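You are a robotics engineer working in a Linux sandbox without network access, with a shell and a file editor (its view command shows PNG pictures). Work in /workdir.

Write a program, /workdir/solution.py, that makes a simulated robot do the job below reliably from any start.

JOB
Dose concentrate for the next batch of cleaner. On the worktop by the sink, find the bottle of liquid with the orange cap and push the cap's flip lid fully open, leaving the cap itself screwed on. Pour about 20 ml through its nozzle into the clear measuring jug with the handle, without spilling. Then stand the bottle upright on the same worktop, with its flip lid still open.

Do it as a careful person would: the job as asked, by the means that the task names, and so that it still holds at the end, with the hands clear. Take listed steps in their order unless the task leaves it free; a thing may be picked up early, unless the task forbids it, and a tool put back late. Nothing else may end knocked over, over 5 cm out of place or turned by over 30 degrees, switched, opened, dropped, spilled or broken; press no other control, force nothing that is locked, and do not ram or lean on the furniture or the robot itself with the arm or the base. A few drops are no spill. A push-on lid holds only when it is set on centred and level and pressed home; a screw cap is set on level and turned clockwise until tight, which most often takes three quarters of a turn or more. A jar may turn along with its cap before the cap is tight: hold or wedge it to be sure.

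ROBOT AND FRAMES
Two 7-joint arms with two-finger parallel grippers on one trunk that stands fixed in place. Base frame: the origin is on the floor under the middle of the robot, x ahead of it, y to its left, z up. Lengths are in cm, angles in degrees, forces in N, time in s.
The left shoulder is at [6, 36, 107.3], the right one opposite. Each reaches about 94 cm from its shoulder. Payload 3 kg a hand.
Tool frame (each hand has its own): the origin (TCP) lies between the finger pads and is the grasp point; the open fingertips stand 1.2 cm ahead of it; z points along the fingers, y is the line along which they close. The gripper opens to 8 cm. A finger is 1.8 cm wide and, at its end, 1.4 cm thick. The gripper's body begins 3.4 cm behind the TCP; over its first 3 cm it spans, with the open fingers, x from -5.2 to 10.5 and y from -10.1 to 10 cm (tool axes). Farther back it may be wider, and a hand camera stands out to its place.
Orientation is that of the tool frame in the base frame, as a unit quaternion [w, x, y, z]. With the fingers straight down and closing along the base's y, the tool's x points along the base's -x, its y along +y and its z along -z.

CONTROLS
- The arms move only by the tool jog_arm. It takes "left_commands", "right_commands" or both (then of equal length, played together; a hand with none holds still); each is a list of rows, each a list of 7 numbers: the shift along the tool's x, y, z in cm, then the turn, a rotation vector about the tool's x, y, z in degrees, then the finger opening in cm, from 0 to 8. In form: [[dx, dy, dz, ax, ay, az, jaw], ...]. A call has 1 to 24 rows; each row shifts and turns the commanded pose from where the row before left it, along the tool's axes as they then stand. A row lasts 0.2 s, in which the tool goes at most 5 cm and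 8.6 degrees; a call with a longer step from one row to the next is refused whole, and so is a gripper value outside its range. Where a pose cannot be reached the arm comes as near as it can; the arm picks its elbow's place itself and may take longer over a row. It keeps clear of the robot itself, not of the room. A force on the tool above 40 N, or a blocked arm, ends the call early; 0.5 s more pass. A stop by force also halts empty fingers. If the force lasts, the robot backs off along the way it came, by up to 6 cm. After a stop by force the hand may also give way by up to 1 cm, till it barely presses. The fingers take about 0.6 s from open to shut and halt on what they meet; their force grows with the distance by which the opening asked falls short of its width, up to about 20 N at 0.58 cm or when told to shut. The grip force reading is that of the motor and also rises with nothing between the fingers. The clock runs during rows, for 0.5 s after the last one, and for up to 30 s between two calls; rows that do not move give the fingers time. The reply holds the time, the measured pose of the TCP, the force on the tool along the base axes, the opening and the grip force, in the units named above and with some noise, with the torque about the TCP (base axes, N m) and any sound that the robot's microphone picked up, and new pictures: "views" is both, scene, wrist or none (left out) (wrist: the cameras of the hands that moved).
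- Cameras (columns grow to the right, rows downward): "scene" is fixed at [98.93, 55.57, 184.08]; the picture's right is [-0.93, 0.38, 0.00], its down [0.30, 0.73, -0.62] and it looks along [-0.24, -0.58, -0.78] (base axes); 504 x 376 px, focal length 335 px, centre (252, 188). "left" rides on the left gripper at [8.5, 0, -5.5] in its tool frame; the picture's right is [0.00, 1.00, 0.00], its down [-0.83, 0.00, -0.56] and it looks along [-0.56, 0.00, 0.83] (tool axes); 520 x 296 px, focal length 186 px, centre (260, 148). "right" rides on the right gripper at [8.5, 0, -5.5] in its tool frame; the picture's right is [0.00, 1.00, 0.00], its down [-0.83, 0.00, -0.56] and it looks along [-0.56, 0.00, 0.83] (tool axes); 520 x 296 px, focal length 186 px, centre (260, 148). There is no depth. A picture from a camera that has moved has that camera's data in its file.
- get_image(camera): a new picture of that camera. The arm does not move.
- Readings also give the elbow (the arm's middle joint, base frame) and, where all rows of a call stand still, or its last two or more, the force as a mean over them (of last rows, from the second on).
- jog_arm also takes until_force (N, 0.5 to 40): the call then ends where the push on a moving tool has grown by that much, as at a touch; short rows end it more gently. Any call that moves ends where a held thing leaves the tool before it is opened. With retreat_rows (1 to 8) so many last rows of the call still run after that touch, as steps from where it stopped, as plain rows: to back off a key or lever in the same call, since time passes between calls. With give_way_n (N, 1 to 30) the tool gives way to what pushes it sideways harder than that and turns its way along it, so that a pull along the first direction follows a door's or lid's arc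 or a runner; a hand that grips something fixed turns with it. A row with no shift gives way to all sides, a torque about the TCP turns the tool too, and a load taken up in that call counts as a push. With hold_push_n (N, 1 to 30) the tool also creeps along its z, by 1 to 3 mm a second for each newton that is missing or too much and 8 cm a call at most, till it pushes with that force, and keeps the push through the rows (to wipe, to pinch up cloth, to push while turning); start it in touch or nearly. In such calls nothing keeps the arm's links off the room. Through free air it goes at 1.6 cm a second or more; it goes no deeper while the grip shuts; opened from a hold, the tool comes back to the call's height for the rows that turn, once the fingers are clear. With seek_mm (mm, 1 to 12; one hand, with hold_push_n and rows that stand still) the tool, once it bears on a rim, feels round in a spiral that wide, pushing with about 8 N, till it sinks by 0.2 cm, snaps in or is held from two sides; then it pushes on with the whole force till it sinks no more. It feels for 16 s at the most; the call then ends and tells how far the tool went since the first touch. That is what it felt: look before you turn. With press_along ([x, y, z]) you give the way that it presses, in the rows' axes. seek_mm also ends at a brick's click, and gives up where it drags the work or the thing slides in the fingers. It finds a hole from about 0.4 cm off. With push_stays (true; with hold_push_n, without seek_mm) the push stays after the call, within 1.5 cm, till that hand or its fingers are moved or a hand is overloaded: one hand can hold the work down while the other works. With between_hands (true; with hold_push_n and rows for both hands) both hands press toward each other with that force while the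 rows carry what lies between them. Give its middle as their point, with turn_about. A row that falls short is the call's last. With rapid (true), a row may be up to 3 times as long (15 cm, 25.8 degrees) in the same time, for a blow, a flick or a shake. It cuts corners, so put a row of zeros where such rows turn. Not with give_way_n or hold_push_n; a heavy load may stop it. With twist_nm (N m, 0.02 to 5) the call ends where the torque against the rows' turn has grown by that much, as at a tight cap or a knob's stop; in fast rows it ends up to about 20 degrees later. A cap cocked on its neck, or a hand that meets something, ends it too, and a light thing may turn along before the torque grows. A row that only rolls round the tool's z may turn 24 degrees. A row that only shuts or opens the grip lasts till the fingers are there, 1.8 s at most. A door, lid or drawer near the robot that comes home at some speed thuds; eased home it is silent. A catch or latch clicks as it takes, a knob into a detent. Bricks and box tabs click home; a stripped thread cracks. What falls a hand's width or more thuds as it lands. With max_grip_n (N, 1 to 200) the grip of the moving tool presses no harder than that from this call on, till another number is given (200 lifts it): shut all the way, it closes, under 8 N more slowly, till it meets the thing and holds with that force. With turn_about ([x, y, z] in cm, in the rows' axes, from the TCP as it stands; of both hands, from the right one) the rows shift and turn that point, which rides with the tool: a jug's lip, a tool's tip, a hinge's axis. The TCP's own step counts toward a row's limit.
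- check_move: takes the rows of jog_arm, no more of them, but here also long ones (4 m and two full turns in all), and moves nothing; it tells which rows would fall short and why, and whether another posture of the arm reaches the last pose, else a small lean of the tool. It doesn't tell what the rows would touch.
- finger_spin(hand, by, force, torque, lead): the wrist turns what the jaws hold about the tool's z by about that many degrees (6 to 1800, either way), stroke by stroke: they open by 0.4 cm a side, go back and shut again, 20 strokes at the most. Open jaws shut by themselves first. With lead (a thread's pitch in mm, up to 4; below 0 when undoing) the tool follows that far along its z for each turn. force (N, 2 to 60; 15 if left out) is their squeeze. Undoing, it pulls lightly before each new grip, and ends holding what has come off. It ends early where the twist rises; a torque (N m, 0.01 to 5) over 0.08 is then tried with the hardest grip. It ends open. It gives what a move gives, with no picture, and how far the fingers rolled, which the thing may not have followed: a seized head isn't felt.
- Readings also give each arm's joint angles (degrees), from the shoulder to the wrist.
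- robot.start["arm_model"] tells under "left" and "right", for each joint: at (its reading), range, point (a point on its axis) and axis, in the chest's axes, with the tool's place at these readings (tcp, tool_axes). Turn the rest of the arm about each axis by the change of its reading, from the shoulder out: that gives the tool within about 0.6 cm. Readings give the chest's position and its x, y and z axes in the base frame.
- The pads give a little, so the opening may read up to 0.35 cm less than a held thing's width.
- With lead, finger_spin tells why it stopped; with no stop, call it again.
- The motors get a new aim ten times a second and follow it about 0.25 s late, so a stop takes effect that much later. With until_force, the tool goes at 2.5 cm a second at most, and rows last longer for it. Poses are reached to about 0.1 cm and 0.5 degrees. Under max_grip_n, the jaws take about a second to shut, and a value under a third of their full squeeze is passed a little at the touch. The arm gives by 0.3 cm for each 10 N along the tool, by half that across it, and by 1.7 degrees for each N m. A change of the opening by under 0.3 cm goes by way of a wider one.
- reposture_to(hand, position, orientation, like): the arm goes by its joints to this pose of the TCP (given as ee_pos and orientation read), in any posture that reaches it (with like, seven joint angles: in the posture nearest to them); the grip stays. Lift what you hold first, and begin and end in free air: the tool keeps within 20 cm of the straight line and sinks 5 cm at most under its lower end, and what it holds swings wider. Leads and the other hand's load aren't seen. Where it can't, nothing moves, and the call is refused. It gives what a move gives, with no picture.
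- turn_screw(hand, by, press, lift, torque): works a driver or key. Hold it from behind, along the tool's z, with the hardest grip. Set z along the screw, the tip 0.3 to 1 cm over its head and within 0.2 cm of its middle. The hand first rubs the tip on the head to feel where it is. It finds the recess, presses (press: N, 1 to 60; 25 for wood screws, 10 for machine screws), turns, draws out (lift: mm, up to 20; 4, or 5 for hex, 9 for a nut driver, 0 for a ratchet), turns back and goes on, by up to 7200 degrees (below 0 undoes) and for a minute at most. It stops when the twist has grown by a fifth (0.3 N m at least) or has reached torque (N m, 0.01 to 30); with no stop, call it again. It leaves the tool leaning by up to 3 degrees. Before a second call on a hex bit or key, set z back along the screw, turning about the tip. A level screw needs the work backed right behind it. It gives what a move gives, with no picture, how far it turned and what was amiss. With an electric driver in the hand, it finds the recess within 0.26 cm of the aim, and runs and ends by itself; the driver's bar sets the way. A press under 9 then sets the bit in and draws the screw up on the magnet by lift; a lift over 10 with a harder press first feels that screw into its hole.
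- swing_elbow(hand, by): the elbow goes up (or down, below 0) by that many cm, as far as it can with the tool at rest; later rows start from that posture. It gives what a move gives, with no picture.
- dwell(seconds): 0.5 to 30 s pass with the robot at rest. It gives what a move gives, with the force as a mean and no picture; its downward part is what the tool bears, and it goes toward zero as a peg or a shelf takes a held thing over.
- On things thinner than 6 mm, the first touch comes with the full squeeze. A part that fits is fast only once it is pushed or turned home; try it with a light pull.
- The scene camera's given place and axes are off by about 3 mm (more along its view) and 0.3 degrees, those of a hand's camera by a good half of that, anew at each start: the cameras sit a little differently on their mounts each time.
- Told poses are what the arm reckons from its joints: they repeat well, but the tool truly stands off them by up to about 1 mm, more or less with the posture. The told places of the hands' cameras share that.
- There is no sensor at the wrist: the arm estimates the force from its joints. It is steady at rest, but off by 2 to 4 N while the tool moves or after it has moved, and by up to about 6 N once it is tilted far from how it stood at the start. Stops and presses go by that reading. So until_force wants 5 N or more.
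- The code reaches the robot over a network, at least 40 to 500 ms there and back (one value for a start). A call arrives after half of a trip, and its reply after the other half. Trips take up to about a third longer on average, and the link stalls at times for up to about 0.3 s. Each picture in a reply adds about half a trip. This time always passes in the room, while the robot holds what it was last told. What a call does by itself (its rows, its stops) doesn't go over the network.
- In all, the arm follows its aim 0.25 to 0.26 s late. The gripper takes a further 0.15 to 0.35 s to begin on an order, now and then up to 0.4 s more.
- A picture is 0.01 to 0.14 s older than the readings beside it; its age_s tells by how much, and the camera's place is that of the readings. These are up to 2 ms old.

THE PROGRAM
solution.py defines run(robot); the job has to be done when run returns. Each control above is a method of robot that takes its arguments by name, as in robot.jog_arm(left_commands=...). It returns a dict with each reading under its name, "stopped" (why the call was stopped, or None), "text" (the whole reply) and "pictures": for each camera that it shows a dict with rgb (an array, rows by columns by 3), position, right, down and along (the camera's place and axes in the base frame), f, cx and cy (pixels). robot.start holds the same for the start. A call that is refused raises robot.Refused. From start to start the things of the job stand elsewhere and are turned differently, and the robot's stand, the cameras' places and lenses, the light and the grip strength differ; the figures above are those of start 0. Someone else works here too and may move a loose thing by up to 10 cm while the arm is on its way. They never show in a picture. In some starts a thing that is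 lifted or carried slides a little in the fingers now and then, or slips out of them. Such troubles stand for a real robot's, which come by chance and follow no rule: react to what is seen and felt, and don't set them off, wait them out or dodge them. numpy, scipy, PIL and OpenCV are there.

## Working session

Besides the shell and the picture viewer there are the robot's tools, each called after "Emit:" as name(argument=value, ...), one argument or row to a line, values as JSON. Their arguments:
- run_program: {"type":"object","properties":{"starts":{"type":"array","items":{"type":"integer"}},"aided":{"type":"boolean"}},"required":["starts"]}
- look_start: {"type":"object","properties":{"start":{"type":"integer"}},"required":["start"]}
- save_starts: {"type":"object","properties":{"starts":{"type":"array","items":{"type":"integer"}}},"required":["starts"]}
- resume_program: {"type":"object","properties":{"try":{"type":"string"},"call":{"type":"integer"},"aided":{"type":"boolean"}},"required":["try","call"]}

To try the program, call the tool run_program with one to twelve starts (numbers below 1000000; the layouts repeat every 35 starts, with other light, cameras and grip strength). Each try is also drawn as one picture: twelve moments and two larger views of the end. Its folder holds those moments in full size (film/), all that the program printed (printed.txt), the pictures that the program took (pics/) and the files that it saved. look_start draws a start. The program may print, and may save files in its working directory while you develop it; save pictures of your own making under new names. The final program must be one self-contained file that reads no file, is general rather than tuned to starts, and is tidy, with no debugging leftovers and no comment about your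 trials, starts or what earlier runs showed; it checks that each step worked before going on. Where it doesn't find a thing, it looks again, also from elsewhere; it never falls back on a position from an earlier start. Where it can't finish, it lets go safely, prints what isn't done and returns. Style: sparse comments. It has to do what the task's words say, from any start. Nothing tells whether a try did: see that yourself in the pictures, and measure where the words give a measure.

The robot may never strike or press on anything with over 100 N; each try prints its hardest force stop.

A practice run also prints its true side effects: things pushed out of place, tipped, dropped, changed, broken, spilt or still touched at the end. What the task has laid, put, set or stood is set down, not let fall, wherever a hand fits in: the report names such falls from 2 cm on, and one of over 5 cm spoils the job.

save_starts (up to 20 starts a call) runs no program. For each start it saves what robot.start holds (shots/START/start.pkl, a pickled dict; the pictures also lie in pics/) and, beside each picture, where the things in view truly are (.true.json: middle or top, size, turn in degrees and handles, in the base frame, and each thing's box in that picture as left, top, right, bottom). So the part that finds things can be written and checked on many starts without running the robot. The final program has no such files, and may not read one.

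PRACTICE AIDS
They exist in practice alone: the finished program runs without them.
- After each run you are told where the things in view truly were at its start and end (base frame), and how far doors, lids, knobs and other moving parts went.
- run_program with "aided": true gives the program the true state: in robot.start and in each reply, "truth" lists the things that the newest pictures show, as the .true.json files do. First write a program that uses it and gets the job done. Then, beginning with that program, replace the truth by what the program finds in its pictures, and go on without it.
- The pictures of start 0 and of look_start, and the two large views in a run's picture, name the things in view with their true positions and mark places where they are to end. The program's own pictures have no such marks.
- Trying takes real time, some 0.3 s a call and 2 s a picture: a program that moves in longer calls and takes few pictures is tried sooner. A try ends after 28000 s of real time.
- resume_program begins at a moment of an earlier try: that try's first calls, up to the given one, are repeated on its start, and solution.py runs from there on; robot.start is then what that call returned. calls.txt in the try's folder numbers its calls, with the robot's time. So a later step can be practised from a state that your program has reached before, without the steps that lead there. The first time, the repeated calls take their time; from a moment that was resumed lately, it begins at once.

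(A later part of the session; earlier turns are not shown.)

View /workdir/pics/v.png

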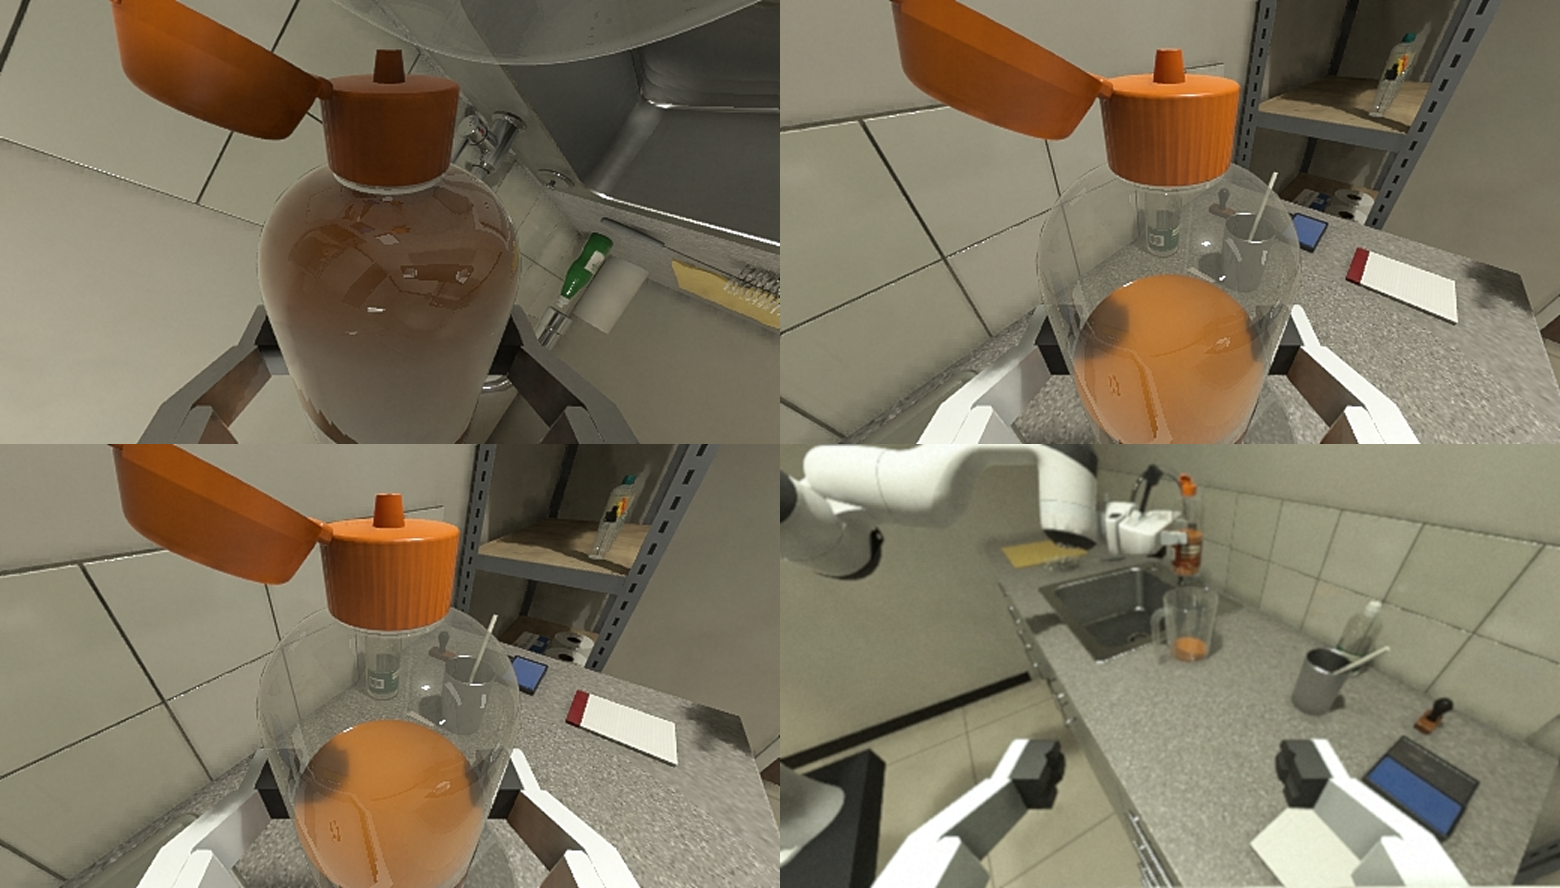

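```bash
cd /workdir/dev && ls -la . s && cat mk.sh && cat s/a.py s/b.py
```

```text
.:
total 184
drwxr-xr-x 3 agent agent  4096 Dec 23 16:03 .
drwxr-xr-x 8 agent agent  4096 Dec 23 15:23 ..
-rw-r--r-- 1 agent agent  3850 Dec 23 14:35 base.py
-rw-r--r-- 1 agent agent   663 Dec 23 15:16 d2.py
-rw-r--r-- 1 agent agent   420 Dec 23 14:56 data.py
-rw-r--r-- 1 agent agent   544 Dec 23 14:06 e1.py
-rw-r--r-- 1 agent agent   911 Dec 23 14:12 e2.py
-rw-r--r-- 1 agent agent  1166 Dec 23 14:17 e3.py
-rw-r--r-- 1 agent agent   977 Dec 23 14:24 e4.py
-rw-r--r-- 1 agent agent  1619 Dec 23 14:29 e5.py
-rw-r--r-- 1 agent agent  1112 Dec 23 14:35 e6.py
-rw-r--r-- 1 agent agent   725 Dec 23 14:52 e7.py
-rw-r--r-- 1 agent agent   214 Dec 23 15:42 ed.py
-rw-r--r-- 1 agent agent   829 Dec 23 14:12 k2.py
-rw-r--r-- 1 agent agent   444 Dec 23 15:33 k3.py
-rw-r--r-- 1 agent agent  1393 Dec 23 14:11 kin.py
-rw-r--r-- 1 agent agent 33545 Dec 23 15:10 lay.pkl
-rw-r--r-- 1 agent agent   996 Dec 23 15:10 lay.py
-rw-r--r-- 1 agent agent    94 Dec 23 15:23 mk.sh
-rw-r--r-- 1 agent agent   902 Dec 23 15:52 mkx.py
-rw-r--r-- 1 agent agent  2247 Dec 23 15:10 p1.py
drwxr-xr-x 2 agent agent  4096 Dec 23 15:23 s
-rw-r--r-- 1 agent agent  1097 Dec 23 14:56 t1.py
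-rw-r--r-- 1 agent agent   462 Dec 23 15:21 t10.py
-rw-r--r-- 1 agent agent   766 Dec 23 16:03 t11.py
-rw-r--r-- 1 agent agent  1235 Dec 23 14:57 t2.py
-rw-r--r-- 1 agent agent  1556 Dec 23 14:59 t3.py
-rw-r--r-- 1 agent agent   354 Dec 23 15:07 t4.py
-rw-r--r-- 1 agent agent  1764 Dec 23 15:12 t5.py
-rw-r--r-- 1 agent agent   594 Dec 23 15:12 t6.py
-rw-r--r-- 1 agent agent   644 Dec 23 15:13 t7.py
-rw-r--r-- 1 agent agent   757 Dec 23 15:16 t8.py
-rw-r--r-- 1 agent agent  2265 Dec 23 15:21 t9.py
-rw-r--r-- 1 agent agent  1737 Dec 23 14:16 util.py
-rw-r--r-- 1 agent agent   283 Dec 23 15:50 v.py
-rw-r--r-- 1 agent agent  2822 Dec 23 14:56 vis.py
-rw-r--r-- 1 agent agent   924 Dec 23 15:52 x1.py
-rw-r--r-- 1 agent agent   778 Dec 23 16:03 x2.py

s:
total 56
drwxr-xr-x 2 agent agent  4096 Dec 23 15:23 .
drwxr-xr-x 3 agent agent  4096 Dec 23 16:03 ..
-rw-r--r-- 1 agent agent  2262 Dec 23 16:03 a.py
-rw-r--r-- 1 agent agent  9925 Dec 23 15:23 b.py
-rw-r--r-- 1 agent agent  3212 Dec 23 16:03 c.py
-rw-r--r-- 1 agent agent  4253 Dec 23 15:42 d.py
-rw-r--r-- 1 agent agent 14764 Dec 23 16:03 e.py
-rw-r--r-- 1 agent agent  1605 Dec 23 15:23 z.py
cat /workdir/dev/s/[a-z].py > /workdir/solution.py; python -m py_compile /workdir/solution.py
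"""Open the orange flip lid, dose 20 ml into the measuring jug and stand the bottle up again."""
import copy
from dataclasses import dataclass
from functools import cached_property

import cv2
import numpy as np
from scipy.optimize import least_squares
from scipy.spatial.transform import Rotation

DOSE = 20.0
UP = np.array([0.0, 0.0, 1.0])
SIDE = {'right': 1, 'left': -1}
OTHER = {'right': 'left', 'left': 'right'}

# Sizes in cm. The bottle is located by its deck: the top of the cap, level with the hinge.
BOTTLE_R, LIQUID_R, DECK_H = 3.2, 3.13, 15.8
HIGH_GRIP, LOW_GRIP = 6.3, 7.9  # below the deck: for seeing the lid, for carrying
CAP_R, NOZZLE_H, LID_OPEN = 1.255, 0.5, 150
JUG, POT = (4.86, 5.85, 14.45), (3.37, 3.8, 10.9)  # foot radius, rim radius, height


class Trouble(Exception):
    """A step did not work out."""


def unit(v):
    v = np.asarray(v, float)
    return v / np.linalg.norm(v, axis=-1, keepdims=True)


def heading(deg):
    a = np.radians(deg)
    return np.stack([np.cos(a), np.sin(a), 0 * a], -1)


def azimuth(v):
    return np.degrees(np.arctan2(v[..., 1], v[..., 0]))


def apart(a, b):
    return np.linalg.norm((a - b)[..., :2], axis=-1)


def wrap(deg):
    return (deg + 180) % 360 - 180


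def turn(axis, deg):
    return Rotation.from_rotvec(unit(axis) * np.radians(deg)).as_matrix()


def facing(az, down=0):
    """Tool axes with the camera on top and the fingers pitched down."""
    return turn(UP, az) @ turn([0, 1, 0], down) @ np.array([[0, 0, 1], [0, -1, 0], [1, 0, 0]])


def ring(r, z=0.0, n=36):
    return r * heading(np.arange(n) * 360 / n) + z * UP


def lattice(step, n, dims=2):
    g = np.mgrid[(slice(-n, n + 1),) * dims].reshape(dims, -1).T * step
    return np.pad(g, ((0, 0), (0, 3 - dims)))


def sample(image, uv):
    flat = uv.reshape(-1, 2).astype(np.float32)
    padded = np.pad(flat, ((0, -len(flat) % 1024), (0, 0))).reshape(-1, 1024, 2)
    out = cv2.remap(image, padded, None, cv2.INTER_LINEAR)
    return out.reshape(-1, *image.shape[2:])[:len(flat)].reshape(uv.shape[:-1] + image.shape[2:])


def blur(image, sigma):
    return cv2.GaussianBlur(image, (0, 0), sigma)


def gradient(image):
    return np.dstack([cv2.Scharr(image, cv2.CV_32F, 1, 0), cv2.Scharr(image, cv2.CV_32F, 0, 1)])


# ---------------------------------------------------------------- seeing

CAMERA_AT = np.array([8.5, 0, -5.5])
CAMERA_AXES = np.array([[0, 1, 0], [-0.826, 0, -0.563], [-0.563, 0, 0.826]])


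class View:
    def __init__(self, camera, picture, offset=(0, 0, 0)):
        self.camera, self.offset = camera, np.asarray(offset)
        self.rgb = np.asarray(picture['rgb'], np.float32)
        self.axes = np.array([picture['right'], picture['down'], picture['along']], float)
        self.eye = np.array(picture['position'], float) + self.offset @ self.axes
        self.f = picture['f']
        self.mid = np.array([picture['cx'], picture['cy']]) - 0.5

    def in_hand(self):
        """The same view from a hand that stands level at the origin, pointing along x."""
        view = copy.copy(self)
        view.axes = CAMERA_AXES @ facing(0).T
        view.eye = facing(0) @ CAMERA_AT + self.offset @ view.axes
        return view

    def pixel(self, points):
        d = (points - self.eye) @ self.axes.T
        return self.mid + self.f * d[..., :2] / np.maximum(d[..., 2:], 0.1)

    def ray(self, uv):
        return unit(np.append((uv - self.mid) / self.f, 1) @ self.axes)

    @cached_property
    def grey(self):
        return np.log(self.rgb.mean(2) + 20)

    @cached_property
    def clear(self):
        """1 where the open fingers do not hide the scene."""
        mask = np.ones(self.rgb.shape[:2], np.float32)
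        finger = np.array([(66, 46), (104, 46), (190, 125), (215, 150), (125, 150), (88, 102), (66, 90)])
        for s in (-1, 1) if self.camera in SIDE else ():
            cv2.fillPoly(mask, [(finger * [s, 1] * self.f / 186.4 + self.mid).astype(np.int32)], 0)
        return mask

    @cached_property
    def balanced(self):
        c = blur(self.rgb, 0.7) + 4
        dull = c[c[..., 0] < 1.3 * c[..., 1]]
        return c / np.median(dull / dull[:, 1:2], axis=0)

    @cached_property
    def orange(self):
        r, g, b = self.balanced.transpose(2, 0, 1)
        return np.clip(np.minimum(r - b, 4 * np.minimum(r - g, g - b)) / (r + 8), 0, 1)

    @cached_property
    def edges(self):
        gx, gy = gradient(blur(self.grey, 0.8)).transpose(2, 0, 1)
        t = blur(np.dstack([gx * gx - gy * gy, 2 * gx * gy, gx * gx + gy * gy]), 1.1)
        e = t[..., :2] / (t[..., 2:] + 1.5 * np.median(t[..., 2]))
        return (e - blur(e, 8)) * self.clear[..., None]

    def outline(self, point, least):
        """Subpixel outline of the reddish patch at this point."""
        r, g, b = self.balanced.transpose(2, 0, 1)
        red = r - (g + b) / 2
        found, _ = cv2.findContours((red > least * (r + 4)).astype(np.uint8), cv2.RETR_EXTERNAL, cv2.CHAIN_APPROX_NONE)
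        uv = self.pixel(point).tolist()
        found = [c for c in found if len(c) > 40 and cv2.pointPolygonTest(c, uv, False) > 0]
        if not found:
            return np.zeros((0, 2))
        line = found[0][:, 0].astype(float)
        inward = (np.roll(line, -2, 0) - np.roll(line, 2, 0))[:, ::-1] * [1, -1]
        inward, steps = unit(inward + 1e-6), np.arange(-3, 3.6, 0.5)
        slope = np.diff(sample(red, line[:, None] + steps[:, None] * inward[:, None]))
        weight = np.maximum(slope - 0.5 * slope.max(1, keepdims=True), 1e-6)
        edge = line + inward * (weight @ (steps[1:] - 0.25) / weight.sum(1))[:, None]
        return edge[(np.abs(line - self.mid) < self.mid - 3).all(1)]

    def runs_along(self, points, tangents):
        """How well the picture's edges follow these bits of curve."""
        uv = self.pixel(points)
        d = self.pixel(points + 0.05 * tangents) - uv
        e, du, dv = sample(self.edges, uv), d[..., 0], d[..., 1]
        return (e[..., 0] * (dv * dv - du * du) - e[..., 1] * 2 * du * dv) / (du * du + dv * dv + 1e-12)


def mount_offset(views):
    """Where a hand camera really sits, in its own axes, from the outline of the open finger pads."""
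    pad = np.array([(1.01, 3.9, .91), (1.01, 4.82, .91), (1.01, 4.78, -.52), (-.79, 4.79, -.52), (-.79, 4, -.52)])
    pad = (pad - CAMERA_AT) @ CAMERA_AXES.T
    t = np.linspace(0.15, 0.85, 8)[:, None, None]
    points = pad[:-1] * (1 - t) + pad[1:] * t
    outward = unit(np.diff(pad[:, :2] / pad[:, 2:], axis=0))[:, ::-1] * [1, -1]
    slope = gradient(blur(np.mean([v.grey for v in views], axis=0), 0.8))
    best = np.zeros(3)
    for step in (0.06, 0.012):
        offsets, score = best + lattice(step, 8, 3), 0
        for s in (-1, 1):
            d = points * [s, 1, 1] - offsets[:, None, None]
            uv = views[0].mid + views[0].f * d[..., :2] / d[..., 2:]
            score = score + (sample(slope, uv) * outward * [s, 1]).sum((1, 2, 3))
        best = offsets[score.argmax()]
    return best


def bottle_score(views, decks):
    """An orange knob over a wider column of orange liquid."""
    rim = np.radians(np.linspace(-20, 200, 6))
    probes = [(r * np.cos(a), r * np.sin(a), -0.3, w / 6) for a in rim for r, w in ((1, 0.7), (1.9, -0.6))]
    probes += [(x, -0.8, -0.3, 0.15) for x in (-0.5, 0.5)]
    probes += [(s * x, 0, z, w) for s in (-1, 1) for z in (-7, -10) for x, w in ((2.2, 0.25), (4.2, -0.25))]
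    probes, total = np.array(probes), 0
    for view in views:
        ray = unit(decks - view.eye)
        across = unit(np.cross(ray, UP))
        basis = np.stack([across, np.cross(across, ray), UP + 0 * ray], 1)
        total = total + sample(view.orange, view.pixel(decks[:, None] + probes[:, :3] @ basis)) @ probes[:, 3]
    return total / len(views)


def find_bottle(views):
    """The deck of the upright bottle, or None."""
    guesses = []
    for view in views:
        _, _, stats, middles = cv2.connectedComponentsWithStats((view.orange > 0.62).astype(np.uint8))
        for i in np.argsort(-stats[1:, cv2.CC_STAT_AREA])[:12] + 1:
            guesses.append(view.eye + np.arange(5, 150, 0.4)[:, None] * view.ray(middles[i]) + 0.3 * UP)
    if not guesses:
        return None
    decks = np.concatenate(guesses)
    for step in (0.3, 0.1, 0):
        score = bottle_score(views, decks)
        decks = decks[score.argmax()] + lattice(step, 6, 3)
    note('bottle', decks[0], score.max())
    return decks[0] if score.max() > 0.45 else None


def vessel_score(views, feet, shape):
    r0, r1, h = shape
    feet, t, total = feet[:, None], np.linspace(0.05, 0.95, 10)[:, None], 0
    for view in views:
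        for r, z, n, weight in ((r1, h, 48, 1), (r0, 0.2, 24, 0.4)):
            total = total + weight * view.runs_along(feet + ring(r, z, n), np.cross(UP, ring(1, 0, n))).mean(1)
        d = view.eye - feet
        cos = (r0 + (r1 - r0) * d[..., 2] / h) / apart(view.eye, feet)
        for s in (-1, 1):
            out = heading(azimuth(d) + s * np.degrees(np.arccos(np.minimum(cos, 1))))
            wall = (r1 - r0) * out + h * UP
            total = total + 0.3 * view.runs_along(feet + r0 * out + t * wall, wall / h).mean(1) * (cos[:, 0] < 1)
    return total / len(views)


def find_vessel(views, shape, around, reach):
    """The middle of the foot of a round vessel on the worktop, or None."""
    feet = around + lattice(0.4, int(reach / 0.4))
    score = np.concatenate([vessel_score(views, part, shape) for part in np.array_split(feet, 16)])
    best = feet[score.argmax()]
    rival = score[apart(feet, best) > 2].max()
    feet = best + lattice(0.1, 4)
    score = vessel_score(views, feet, shape)
    note('vessel', feet[score.argmax()], score.max(), rival)
    return feet[score.argmax()] if score.max() > max(0.22, 1.15 * rival) else None


def handle_directions(views, foot):
    """Every direction in which the jug's handle may point."""
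    directions = np.arange(0, 360, 3.0)
    out = heading(directions)[:, None, None]
    across = np.cross(UP, out)
    bar = foot + 9.5 * out + np.linspace(4, 11.5, 12)[:, None] * UP
    arm = foot + np.linspace(6.5, 8.7, 6)[:, None] * out + 13.3 * UP
    total = 0
    for view in views:
        for points, along, weight in ((bar, UP, 1), (arm, out, 0.6)):
            aside = unit(np.cross(points - view.eye, along)) * np.array([-.7, -.45, .45, .7])[:, None, None]
            total = total + weight * view.runs_along(points + aside, along).mean((1, 2))
    note('handle', directions[total.argmax()], total.max() / len(views))
    return directions[total > 0.7 * total.max()]


def bare_worktop(views, around, reach=40, step=0.2):
    """Points of the worktop and their distance to anything that is not its bare, speckled surface."""
    def texture(view, cells):
        uv = view.pixel(cells)
        g = sample(view.grey, uv)
        return blur(g, 0.7) - blur(g, 2), sample(view.clear, uv)

    def agreement(cells):
        maps, out = [texture(v, cells) for v in views], []
        for i, (a, seen_a) in enumerate(maps):
            for j, (b, seen_b) in enumerate(maps[:i]):
                if views[i].camera == views[j].camera:
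                    ga, gb = gradient(a), gradient(b)
                    xx, yy = blur(ga * gb, 5).transpose(2, 0, 1)
                    xy = blur((ga * gb[..., ::-1]).sum(2), 5)
                    energy = np.sqrt(blur((ga * ga).sum(2), 5) * blur((gb * gb).sum(2), 5)) + 1e-9
                    out.append((xx + yy - np.hypot(xx - yy, xy)) / energy * (blur(seen_a * seen_b, 3) > 0.9))
        return np.array(out)

    def grid(n):
        return around + lattice(step, n).reshape(2 * n + 1, -1, 3)

    heights = np.arange(-0.9, 1, 0.15)
    fit = [(np.maximum(agreement(grid(90) + dz * UP), 0) ** 2).mean() for dz in heights]
    cells = grid(int(reach / step)) + heights[np.argmax(fit)] * UP
    match = np.max([agreement(cells + dz * UP).max(0) for dz in (-0.15, 0, 0.15)], axis=0)
    bare = cv2.morphologyEx((match > 0.25).astype(np.uint8), cv2.MORPH_CLOSE, np.ones((9, 9)))
    room = cv2.distanceTransform(np.pad(bare, 1), cv2.DIST_L2, 5)[1:-1, 1:-1] * step
    bare_worktop.dbg = match, bare
    return cells[::5, ::5].reshape(-1, 3), room[::5, ::5].ravel()
```

```bash
cd /workdir/dev && cat s/c.py s/d.py
```

```text
@dataclass
class Cap:
    deck: np.ndarray
    tab: float  # direction of the closed lid's tab; None where the outline does not tell
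    lid: float


def cap_parts(tab, lid):
    pivot = np.array([-CAP_R, 0, 0.06])
    base = np.vstack([ring(CAP_R, -1.44), ring(CAP_R, -0.05), ring(CAP_R - 0.1, 0.04)])
    nozzle = np.vstack([ring(0.27, 0, 12), ring(0.21, NOZZLE_H, 12)])
    hinge = np.vstack([ring(0.09, y, 12)[:, [0, 2, 1]] for y in (-0.36, 0.36)]) + pivot
    dome = np.vstack([ring(1.14, 0.08), ring(1.12, 0.45), ring(0.98, 0.95), ring(0.83, 1.07)])
    lip = np.array([(x, y, z) for x in (1, 1.39) for y in (-0.51, 0.51) for z in (0.18, 0.3)])
    dome, lip = [(part - pivot) @ turn([0, 1, 0], lid) + pivot for part in (dome, lip)]
    yaw = turn(UP, -tab)
    return [part @ yaw for part in (base, nozzle, hinge, dome, lip)]


def outside(view, outline, parts):
    """Signed distance in pixels from each outline point to the image of these convex parts."""
    normals = ring(1, n=72)[:, :2].T
    reach = outline @ normals
    return np.min([(reach - (view.pixel(part) @ normals).max(0)).max(1) for part in parts], axis=0)


def robust_fit(errors, x, steps=0.3):
    for scale in (3, 0.5):
        x = x + steps * least_squares(lambda d: errors(x + steps * d), np.zeros(len(x)),
                                      loss='cauchy', f_scale=scale, max_nfev=25).x
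    return x


def fit_cap(view, deck):
    """Fit the cap and its lid to a close, level view. None if it is not about there."""
    outline = view.outline(deck - 0.6 * UP, 0.2)
    lower = outline[outline[:, 1] > view.pixel(deck - 0.2 * UP)[1]]
    if len(lower) < 15:
        return None

    def errors(x):
        return outside(view, outline, [x[:3] + part for part in cap_parts(*x[3:])])

    def cost(x):
        return np.log1p((errors(x) / 0.7) ** 2).sum()

    deck = robust_fit(lambda x: outside(view, lower, [x + cap_parts(0, 0)[0]]), deck)
    tabs = np.arange(0, 360, 10)
    x = min(([*deck, tab, lid] for tab in tabs for lid in range(0, LID_OPEN + 1, 25)), key=cost)
    for _ in range(2):
        x = robust_fit(errors, x, np.array([0.1, 0.1, 0.1, 5, 5]))
        costs = np.array([cost([*x[:3], x[3] + tab, x[4]]) for tab in tabs])
        x[3] += tabs[costs.argmin()]
    margin = costs[np.abs(wrap(tabs - tabs[costs.argmin()])) > 15].min() - costs.min()
    note('cap', x, margin, np.median(np.abs(errors(x))))
    if np.median(np.abs(errors(x))) > 0.8:
        return None
    return Cap(x[:3], wrap(x[3]) if margin > 6 else None, x[4])


def fit_level(view, deck):
    """How far below the deck the liquid stands in the upright bottle, from its far edge; or None."""
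    outline = view.outline(deck - 7.5 * UP, 0.1)
    u, v = view.pixel(deck - 7.5 * UP)
    far = outline[(outline[:, 1] < v) & (np.abs(outline[:, 0] - u) < 0.2 * view.f)]
    if len(far) < 40:
        return None

    def errors(x):
        return outside(view, far, [deck + ring(LIQUID_R, -x[0], 120)])

    level = robust_fit(errors, min(np.arange(4, 11, 0.1)[:, None], key=lambda x: np.median(np.abs(errors(x)))))
    note('level', level, np.median(np.abs(errors(level))))
    return level[0] if np.median(np.abs(errors(level))) < 0.8 else None


# ---------------------------------------------------------------- clearance

# The open hand (tool axes) and the bottle (from its deck) as balls: x, y, z, radius.
HAND = np.array([(0, s * y, z, r) for s in (-1, 1) for y, z, r in
                 ((4.7, 0.5, 0.9), (5.1, -1, 1.1), (5.5, -2.5, 1.1), (8, -5.7, 3), (8, -8, 3), (3, -6.4, 3))]
                + [(-3.8, 0, -6.2, 2.2), (9.1, 0, -6.6, 2.4)] + [(0, 0, z, 5.5) for z in (-13, -17, -21, -25)])
BOTTLE = np.array([(0, 0, -0.7, 1.4), *((0, 0, z, BOTTLE_R) for z in (-4.5, -6, -8, -10, -12, -14.5))])


def shoulder(hand):
    return np.array([6, -36 * SIDE[hand], 107.3])


def bearing(hand, point):
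    return azimuth(point - shoulder(hand))


def gap(balls, position, axes, posts):
    """Least distance from the placed balls to upright posts (x, y, radius, bottom, top)."""
    middles = (position[..., None, :] + balls[:, :3] @ axes.T)[..., None, :]
    flat = apart(middles, posts[:, :3]) - posts[:, 2]
    tall = np.maximum(middles[..., 2] - posts[:, 4], posts[:, 3] - middles[..., 2])
    distance = np.hypot(np.maximum(flat, 0), np.maximum(tall, 0)) + np.minimum(np.maximum(flat, tall), 0)
    return (distance.min(-1) - balls[:, 3]).min(-1)


def beside(deck, az, below=HIGH_GRIP, back=0.0):
    """The pose that holds the standing bottle, or stands back from it."""
    return deck - below * UP - (0.15 + back) * heading(az), facing(az)


# ---------------------------------------------------------------- moving

class Rig:
    def __init__(self, robot):
        self.robot = robot
        self.now = dict(robot.start)
        self.jaw = dict.fromkeys(SIDE, 8.0)
        self.offset = dict.fromkeys(('scene', *SIDE), np.zeros(3))

    def call(self, control, **arguments):
        try:
            reply = getattr(self.robot, control)(**arguments)
        except self.robot.Refused as refusal:
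            raise Trouble(f'a move was refused ({refusal})') from None
        self.now.update(reply)
        return reply

    def look(self, *cameras):
        return [View(c, self.call('get_image', camera=c)['pictures'][c], self.offset[c]) for c in cameras]

    def pose(self, hand):
        w, x, y, z = self.now[hand + '_orientation']
        return np.array(self.now[hand + '_ee_pos'], float), Rotation.from_quat([x, y, z, w]).as_matrix()

    def rows(self, hand, way, step, swing):
        position, axes = self.pose(hand)
        rows = []
        for goal, goal_axes in way:
            twist = Rotation.from_matrix(axes.T @ goal_axes).as_rotvec()
            n = 1 + int(max(np.linalg.norm(goal - position) / step, np.degrees(np.linalg.norm(twist)) / swing))
            for _ in range(n):
                rows.append(np.r_[axes.T @ (goal - position) / n, np.degrees(twist) / n, self.jaw[hand]].tolist())
                axes = axes @ Rotation.from_rotvec(twist / n).as_matrix()
            position = goal
        return rows

    def move(self, hand, *way, step=3.0, swing=6.0, touch=None):
        """Follow the poses. With touch (N), stop at a contact and tell whether there was one."""
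        rows = self.rows(hand, way, step, swing)
        options = {'until_force': touch} if touch else {}
        for i in range(0, len(rows), 24):
            reply = self.call('jog_arm', **{hand + '_commands': rows[i:i + 24]}, **options)
            if reply['stopped'] and touch:
                return True
            if reply['stopped'] or 'out of reach' in reply['text']:
                raise Trouble(reply['stopped'] or f'the {hand} hand fell short')
        return False

    def reaches(self, hand, *way):
        reply = self.call('check_move', **{hand + '_commands': self.rows(hand, way, 100, 170)})
        note('check', reply['text'][:250])
        return 'would fall short' not in reply['text']

    def grip(self, hand, width):
        self.jaw[hand] = width
        return self.call('jog_arm', **{hand + '_commands': [[0, 0, 0, 0, 0, 0, width]]})[hand + '_width']

    def reposture(self, hand, pose, like):
        x, y, z, w = Rotation.from_matrix(pose[1]).as_quat().tolist()
        reply = self.call('reposture_to', hand=hand, position=pose[0].tolist(), orientation=[w, x, y, z], like=like)
        if reply['stopped']:
            raise Trouble(reply['stopped'])
```

```bash
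cd /workdir/dev && cat s/e.py s/z.py
```

```text
# ---------------------------------------------------------------- the job

# Joint angles for working from above and from the side, and where the hand waits in each.
POSTURES = {'above': ([7, -30, 0, 128, 0, 35, -178], (57, 30, 132, 5, 43)),
            'side': ([-50, 40, 70, 120, 125, 30, 0], (56, 22, 124, 55, 5))}
LOOKOUTS = ((74, 13, 125, 15, 48), (56, 10, 128, 22, 43), (70, 26, 130, 5, 45), (64, 4, 134, 25, 45))


def station(hand, x, y, z, az, down):
    return np.array([x, -SIDE[hand] * y, z], float), facing(SIDE[hand] * az, down)


class Job:
    def __init__(self, robot):
        self.rig = Rig(robot)
        self.posture = dict.fromkeys(SIDE)
        self.holder = self.cap = self.jug = self.pot = self.spot = self.full = None
        self.lifted = False
        self.poured = 0.0

    def park(self, hand, posture=None):
        posture = posture or self.posture[hand]
        like, place = POSTURES[posture]
        if self.posture[hand]:
            self.rig.move(hand, station(hand, *POSTURES[self.posture[hand]][1]), step=4)
        if posture != self.posture[hand]:
            self.rig.reposture(hand, station(hand, *place), like)
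            self.posture[hand] = posture

    def look_around(self, lookouts):
        views = []
        for hand in SIDE:
            if hand != self.holder:
                self.park(hand, 'above')
                for place in (*lookouts, POSTURES['above'][1]):
                    self.rig.move(hand, station(hand, *place), step=4)
                    views += self.rig.look(hand)
        return views + self.rig.look('scene')

    def survey(self):
        rig = self.rig
        first = rig.robot.start['pictures']
        for hand in SIDE:
            self.park(hand, 'above')
            rig.offset[hand] = mount_offset([View(hand, first[hand]), *rig.look(hand)])
        for lookouts in (LOOKOUTS[:2], LOOKOUTS[2:], LOOKOUTS):
            views = self.look_around(lookouts)
            deck = find_bottle(views)
            if deck is None:
                continue
            self.cap = Cap(deck, None, 0)
            self.cells, self.room = bare_worktop(views + [View(h, first[h], rig.offset[h]) for h in SIDE],
                                                 deck - DECK_H * UP)
            self.top = self.cells[0, 2]
            middle = self.cells[self.room > 0].mean(0)
            self.jug, self.pot = (find_vessel(views, shape, middle, 36) for shape in (JUG, POT))
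            if self.jug is not None:
                self.handle = handle_directions(views, self.jug)
                return
        raise Trouble('the bottle or the jug was not found')

    def posts(self):
        """What stands on and beside the worktop, for gap()."""
        posts = [(*self.jug[:2], JUG[1], 0, JUG[2])]
        posts += [(*(self.jug + r * heading(az))[:2], 1.3, 0, JUG[2]) for az in self.handle for r in (-5.9, 7.2, 9)]
        if self.pot is not None:  # with the paddle that leans out of it
            posts += [(*self.pot[:2], *size) for size in ((POT[1], 0, POT[2]), (5, 11.5, 14), (7, 14, 18))]
        front, right = self.cells[self.room > 2, :2].min(0) - 2
        posts += [(front + x, right - 6, 6, 0, 100) for x in (23, 30, 37)]  # shelves
        return np.array(posts) + [0, 0, 0, self.top, self.top]

    def best_approach(self, hand, deck):
        """The direction from which the hand gets at the standing bottle best, and the gap it leaves."""
        posts, leads = self.posts(), np.arange(25, 71, 5)
        azs = bearing(hand, deck) + SIDE[hand] * leads
        gaps = np.array([min(gap(HAND, *beside(deck, az, back=back), posts) for back in (0, 3.5, 7)) for az in azs])
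        best = np.argmax(np.minimum(gaps, 3) - 0.03 * np.abs(leads - 42))
        return azs[best], gaps[best]

    def pourer(self):
        far = {hand: apart(self.jug, shoulder(hand)) for hand in SIDE}
        return 'left' if far['right'] > max(88, far['left'] + 2) else 'right'

    def choose_spot(self):
        """A bare place that both hands reach, with room to turn the bottle."""
        posts = self.posts()

        def cost(deck):
            gaps = [gap(HAND, *beside(deck, bearing('right', deck) + lead), posts) for lead in (30, 43, 57, 70)]
            gaps += [gap(BOTTLE, deck, np.eye(3), posts), self.best_approach(self.pourer(), deck)[1]]
            return max(apart(deck, shoulder(hand)) for hand in SIDE) - 10 * min(*gaps, 3), min(gaps)

        decks = self.cells[self.room > 6] + DECK_H * UP
        decks = [d for d in decks if all(58 < apart(d, shoulder(hand)) < 88 for hand in SIDE)]
        self.spot = min(decks, key=cost, default=None)
        note('spot', self.spot, cost(self.spot), self.pourer())
        if self.spot is None or cost(self.spot)[1] < 0.5:
            raise Trouble('there is no free place to work on the bottle')

    def recheck(self):
        """Look whether the jug and the pot still stand where they did. True if so."""
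        views = self.rig.look('scene', *SIDE)
        return True

    def az(self, hand):
        return azimuth(self.rig.pose(hand)[1][:, 2])

    def see_cap(self, hand):
        cap = fit_cap(*self.rig.look(hand), self.cap.deck)
        if cap is None:
            raise Trouble('the cap is not where it was')
        self.cap = Cap(cap.deck, self.cap.tab if cap.tab is None else cap.tab, cap.lid)
        return cap

    def close_on_bottle(self, hand):
        self.holder = hand
        if abs(self.rig.grip(hand, 0) - 2 * BOTTLE_R) > 0.6:
            raise Trouble('the fingers missed the bottle')

    def take(self, hand):
        rig = self.rig
        self.park(hand, 'side')
        az, room = self.best_approach(hand, self.cap.deck)
        note('take', az, room)
        if room < 0:
            raise Trouble('the hand does not fit beside the bottle')
        position, axes = beside(self.cap.deck, az, back=7)
        rig.move(hand, (position + 17 * UP, axes))
        rig.move(hand, (position, axes))
        for below, back in ((HIGH_GRIP, 4.5), (LOW_GRIP, 0)):
            self.see_cap(hand)
            rig.move(hand, beside(self.cap.deck, az, below, back), step=1)
        self.see_cap(hand)
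        self.close_on_bottle(hand)

    def let_go(self):
        hand, self.holder = self.holder, None
        self.rig.grip(hand, 8)
        position, axes = self.rig.pose(hand)
        position = position - 5 * axes[:, 2]
        self.rig.move(hand, (position, axes), step=1)
        self.see_cap(hand)
        self.rig.move(hand, (position + 17 * UP, axes))
        self.park(hand)

    def see_hold(self):
        """Look how the bottle sits in the fingers now."""
        if self.rig.now[self.holder + '_width'] < 2 * BOTTLE_R - 1.5:
            raise Trouble('the bottle slipped out of the fingers')
        view, = self.rig.look(self.holder)
        self.hold = fit_cap(view.in_hand(), self.hold.deck)
        if self.hold is None:
            raise Trouble('the bottle is not in the fingers as it was')
        return view

    def holding(self, deck, tilt, az):
        """The pose that brings the held bottle's deck there."""
        return deck - tilt @ turn(UP, az) @ self.hold.deck, tilt @ facing(az)

    def lift(self, height):
        position, axes = self.rig.pose(self.holder)
        self.hold = Cap(facing(0) @ axes.T @ (self.cap.deck - position), None, 0)
        self.lifted = True
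        self.rig.move(self.holder, (position + 1.5 * UP, axes), step=0.5)
        self.see_hold()
        if height > 1.5:
            self.rig.move(self.holder, (position + height * UP, axes), step=2)
            self.see_hold()

    def set_down(self, deck, az):
        hand = self.holder
        self.rig.move(hand, self.holding(deck + 1.2 * UP, np.eye(3), az), step=2)
        self.see_hold()
        self.rig.move(hand, self.holding(deck - 0.1 * UP, np.eye(3), az), step=0.15, touch=8)
        self.lifted = False
        self.cap.deck = deck

    def carry_to_spot(self):
        start, az, posts = self.cap.deck, self.az('right'), self.posts()
        goal = np.append(self.spot[:2], start[2])
        end = bearing('right', goal) + 45
        gaps = [min(gap(HAND, *beside(deck, a), posts), gap(BOTTLE, deck, np.eye(3), posts))
                for deck, a in zip(np.linspace(start, goal, 20) + 1.5 * UP, np.linspace(az, end, 20))]
        height = 1.5 if min(gaps) > min(1.2, gaps[0] - 0.1) else JUG[2] + 3
        note('carry', height, min(gaps))
        self.lift(height)
        self.rig.move('right', self.holding(goal + height * UP, np.eye(3), end), step=1.5, swing=3)
        self.set_down(goal, end)
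        self.cap.tab = None if self.cap.tab is None else self.cap.tab + end - az
        self.regrip(end - 15)

    def swing(self, az):
        (position, axes), deck, angle = self.rig.pose('right'), self.cap.deck, az - self.az('right')
        turns = [turn(UP, a) for a in np.linspace(0, angle, 2 + int(abs(angle) / 2.5))[1:]]
        self.rig.move('right', *((deck + t @ (position - deck), t @ axes) for t in turns))

    def regrip(self, az, below=HIGH_GRIP):
        self.rig.grip('right', 8)
        sunk = self.top + 24 - self.rig.now['right_elbow'][2]
        if sunk > 4:
            self.rig.call('swing_elbow', hand='right', by=sunk)
        self.swing(az)
        self.rig.move('right', beside(self.see_cap('right').deck, az, below), step=0.5)
        self.close_on_bottle('right')

    def turn_tab(self, goal, slack):
        """Turn the standing bottle, stroke by stroke, till its tab points that way."""
        low, high = bearing('right', self.cap.deck) + np.array([30, 70])
        for _ in range(14):
            need = high - low if self.cap.tab is None else wrap(goal - self.cap.tab)
            if abs(need) < slack:
                return
            stroke = np.clip(need, low - high, high - low)
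            start = np.clip(self.az('right'), low - min(stroke, 0), high - max(stroke, 0))
            if abs(start - self.az('right')) > 1:
                self.regrip(start)
            self.swing(start + stroke)
            if self.cap.tab is not None:
                self.cap.tab += stroke
            self.see_cap('right')
        raise Trouble('the tab of the lid could not be turned into place')

    def push_lid(self, effort):
        """Hook the left fingertips under the tab and sweep the lid round its hinge."""
        rig, deck, out = self.rig, self.cap.deck, heading(self.cap.tab)
        axes = facing(self.cap.tab + 180, 60)
        edge = axes @ [0.9, 0, 1.2]

        def tip(s, h):
            return deck + s * out + h * UP - edge, axes

        def arc(radius, angle):
            s, h, _ = radius * heading(angle)
            return tip(s - CAP_R, h)

        rig.move('left', tip(7, 7))
        rig.move('left', tip(2.4, 2), tip(2.2, -0.7), step=1)
        rig.move('left', tip(0.95 - 0.15 * effort, -0.7), step=0.1, touch=5 + 2 * effort)
        s = (rig.pose('left')[0] + edge - deck) @ out
        note('touch', s, rig.now['left_ft_force'])
        rig.move('left', tip(s, 0.7), step=0.15)
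        rig.move('left', *(arc(2.2, a) for a in range(35, 136, 10)), step=0.4)
        rig.move('left', arc(2.7, LID_OPEN + 1 + 4 * effort), step=0.12, touch=7 + 3 * effort)
        note('end', rig.now['left_ft_force'], rig.now['left_joint angles'])
        rig.move('left', tip(-1, 4), tip(7, 7), step=1.5)

    def open_lid(self):
        if self.holder is None:
            self.take('right')
        self.choose_spot()
        if apart(self.spot, self.cap.deck) > 1:
            self.carry_to_spot()
        self.turn_tab(bearing('right', self.cap.deck) + 120, 5)
        self.regrip(bearing('right', self.cap.deck) + 68)
        self.park('left', 'above')
        self.rig.grip('left', 0)
        for effort in range(4):
            self.see_cap('right')
            self.push_lid(effort)
            if self.see_cap('right').lid > LID_OPEN - 5:
                break
        self.rig.grip('left', 8)
        self.park('left')
        if self.cap.lid < LID_OPEN - 8:
            raise Trouble('the lid did not open fully')

    def tipping(self, az, toward, angles):
        """Poses that tip the bottle with its nozzle low over the near half of the jug."""
        posts, way = self.posts(), []
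        nozzles = self.jug - 3 * heading(toward) + (JUG[2] + np.arange(30, 2, -0.1))[:, None] * UP
        for angle in angles:
            tilt = turn(heading(toward + 90), angle)
            decks = nozzles - NOZZLE_H * tilt[:, 2]
            positions, axes = self.holding(decks, tilt, az)
            room = np.minimum(gap(HAND, positions, axes, posts), gap(BOTTLE, decks, tilt, posts))
            free = np.logical_and.accumulate(room > np.interp(angle, (30, 80), (3, 1.3)))
            way.append((positions[max(free.sum() - 1, 0)], axes))
        return way

    def headroom(self):
        """How far the liquid stands below the deck, with the bottle upright in the hand."""
        self.rig.call('dwell', seconds=1.5)
        view = self.see_hold()
        position, axes = self.rig.pose(self.holder)
        deck = position + axes @ facing(0).T @ self.hold.deck
        cap = fit_cap(view, deck)
        return fit_level(view, cap.deck)

    def pour(self):
        rig, hand = self.rig, self.pourer()
        if hand != self.holder:
            if hand == 'left':
                self.turn_tab(self.best_approach(hand, self.cap.deck)[0] - 50, 20)
            self.let_go()
            self.take(hand)
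        else:
            self.regrip(self.az(hand), LOW_GRIP)
        home, home_az = self.cap.deck, self.az(hand)
        self.lift(JUG[2] + 4)
        over = rig.pose(hand)
        ahead, s = bearing(hand, self.jug), SIDE[hand]
        ok = []
        for lead, side in ((40, 90), (40, 75), (30, 75), (30, 60)):
            way = self.tipping(ahead + s * lead, ahead + s * side, np.linspace(0, 140, 11))
            if rig.reaches(hand, *way, *way[-2::-1], over):
                ok.append((ahead + s * lead, ahead + s * side))
        az, toward = ok[0]
        rig.move(hand, *self.tipping(az, toward, [0]), step=2)
        self.full = self.headroom()
        for T, wait in ((140, 0.5), (140, 20), (120, 20)):
            way = self.tipping(az, toward, np.arange(0, T + 1, 5))
            rig.move(hand, *way[1:15])
            self.see_hold()
            rig.move(hand, *way[15:])
            rig.call('dwell', seconds=wait)
            note('q', rig.now[hand + '_joint angles'])
            rig.look(hand, OTHER[hand])
            rig.move(hand, *way[-2::-1])
            note('POURED', T, wait, (self.headroom() - self.full) * np.pi * LIQUID_R ** 2)
        rig.move(hand, over, step=2)
        self.set_down(home, home_az)
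        self.let_go()


def run(robot):
    job = Job(robot)
    job.survey()
    job.open_lid()
    job.pour()


import pickle
np.set_printoptions(precision=2, suppress=True, linewidth=200)
LOG = open('log.txt', 'w')
TRUTH = {}
COUNT = [0, 0]
def note(*a):
    print(*[round(float(x), 2) if isinstance(x, (float, np.floating)) else x for x in a], file=LOG, flush=True)
_call = Rig.call
def call(self, control, **k):
    r = _call(self, control, **k)
    COUNT[0] += 1
    for l in r['text'].split('\n'):
        if control != 'check_move' and not l.startswith(('time_s', 'left_', 'right_', 'chest', 'taken', 'right joints allow', 'left joints allow')):
            note('   #', l)
    if control in ('jog_arm', 'reposture_to', 'swing_elbow'):
        h = k.get('hand') or ('left' if 'left_commands' in k else 'right')
        note('  >', COUNT[0], r['time_s'], control[:4], h[0], np.array(r[h + '_ee_pos']).round(1), 'q', np.array(r[h + '_joint angles']).round().astype(int), 'el', round(r[h + '_elbow'][2]), 'F', r[h + '_ft_force'], 'w', r[h + '_width'])
    for t in r.get('truth') or []:
        old = TRUTH.get(t['name'])
        TRUTH[t['name']] = t
        if t != old and t['name'] in ('orange cap', 'measuring jug', 'steel pot', 'flip lid of the concentrate bottle'):
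            if 'now' in t and 'lid' in t['name']:
                if not old or old['now'] != t['now']: note('   T lid', t['now'])
            else: note('   T', t['name'], t['centre'], 'tab' if 'cap' in t['name'] else 'yaw', wrap(t['yaw'] - 90 * ('cap' in t['name'])), 'tilt', t.get('tilt'))
    if r.get('pictures'):
        pickle.dump(dict(self.now, offset=self.offset), open('r%03d.pkl' % COUNT[0], 'wb'))
    return r
Rig.call = call
```

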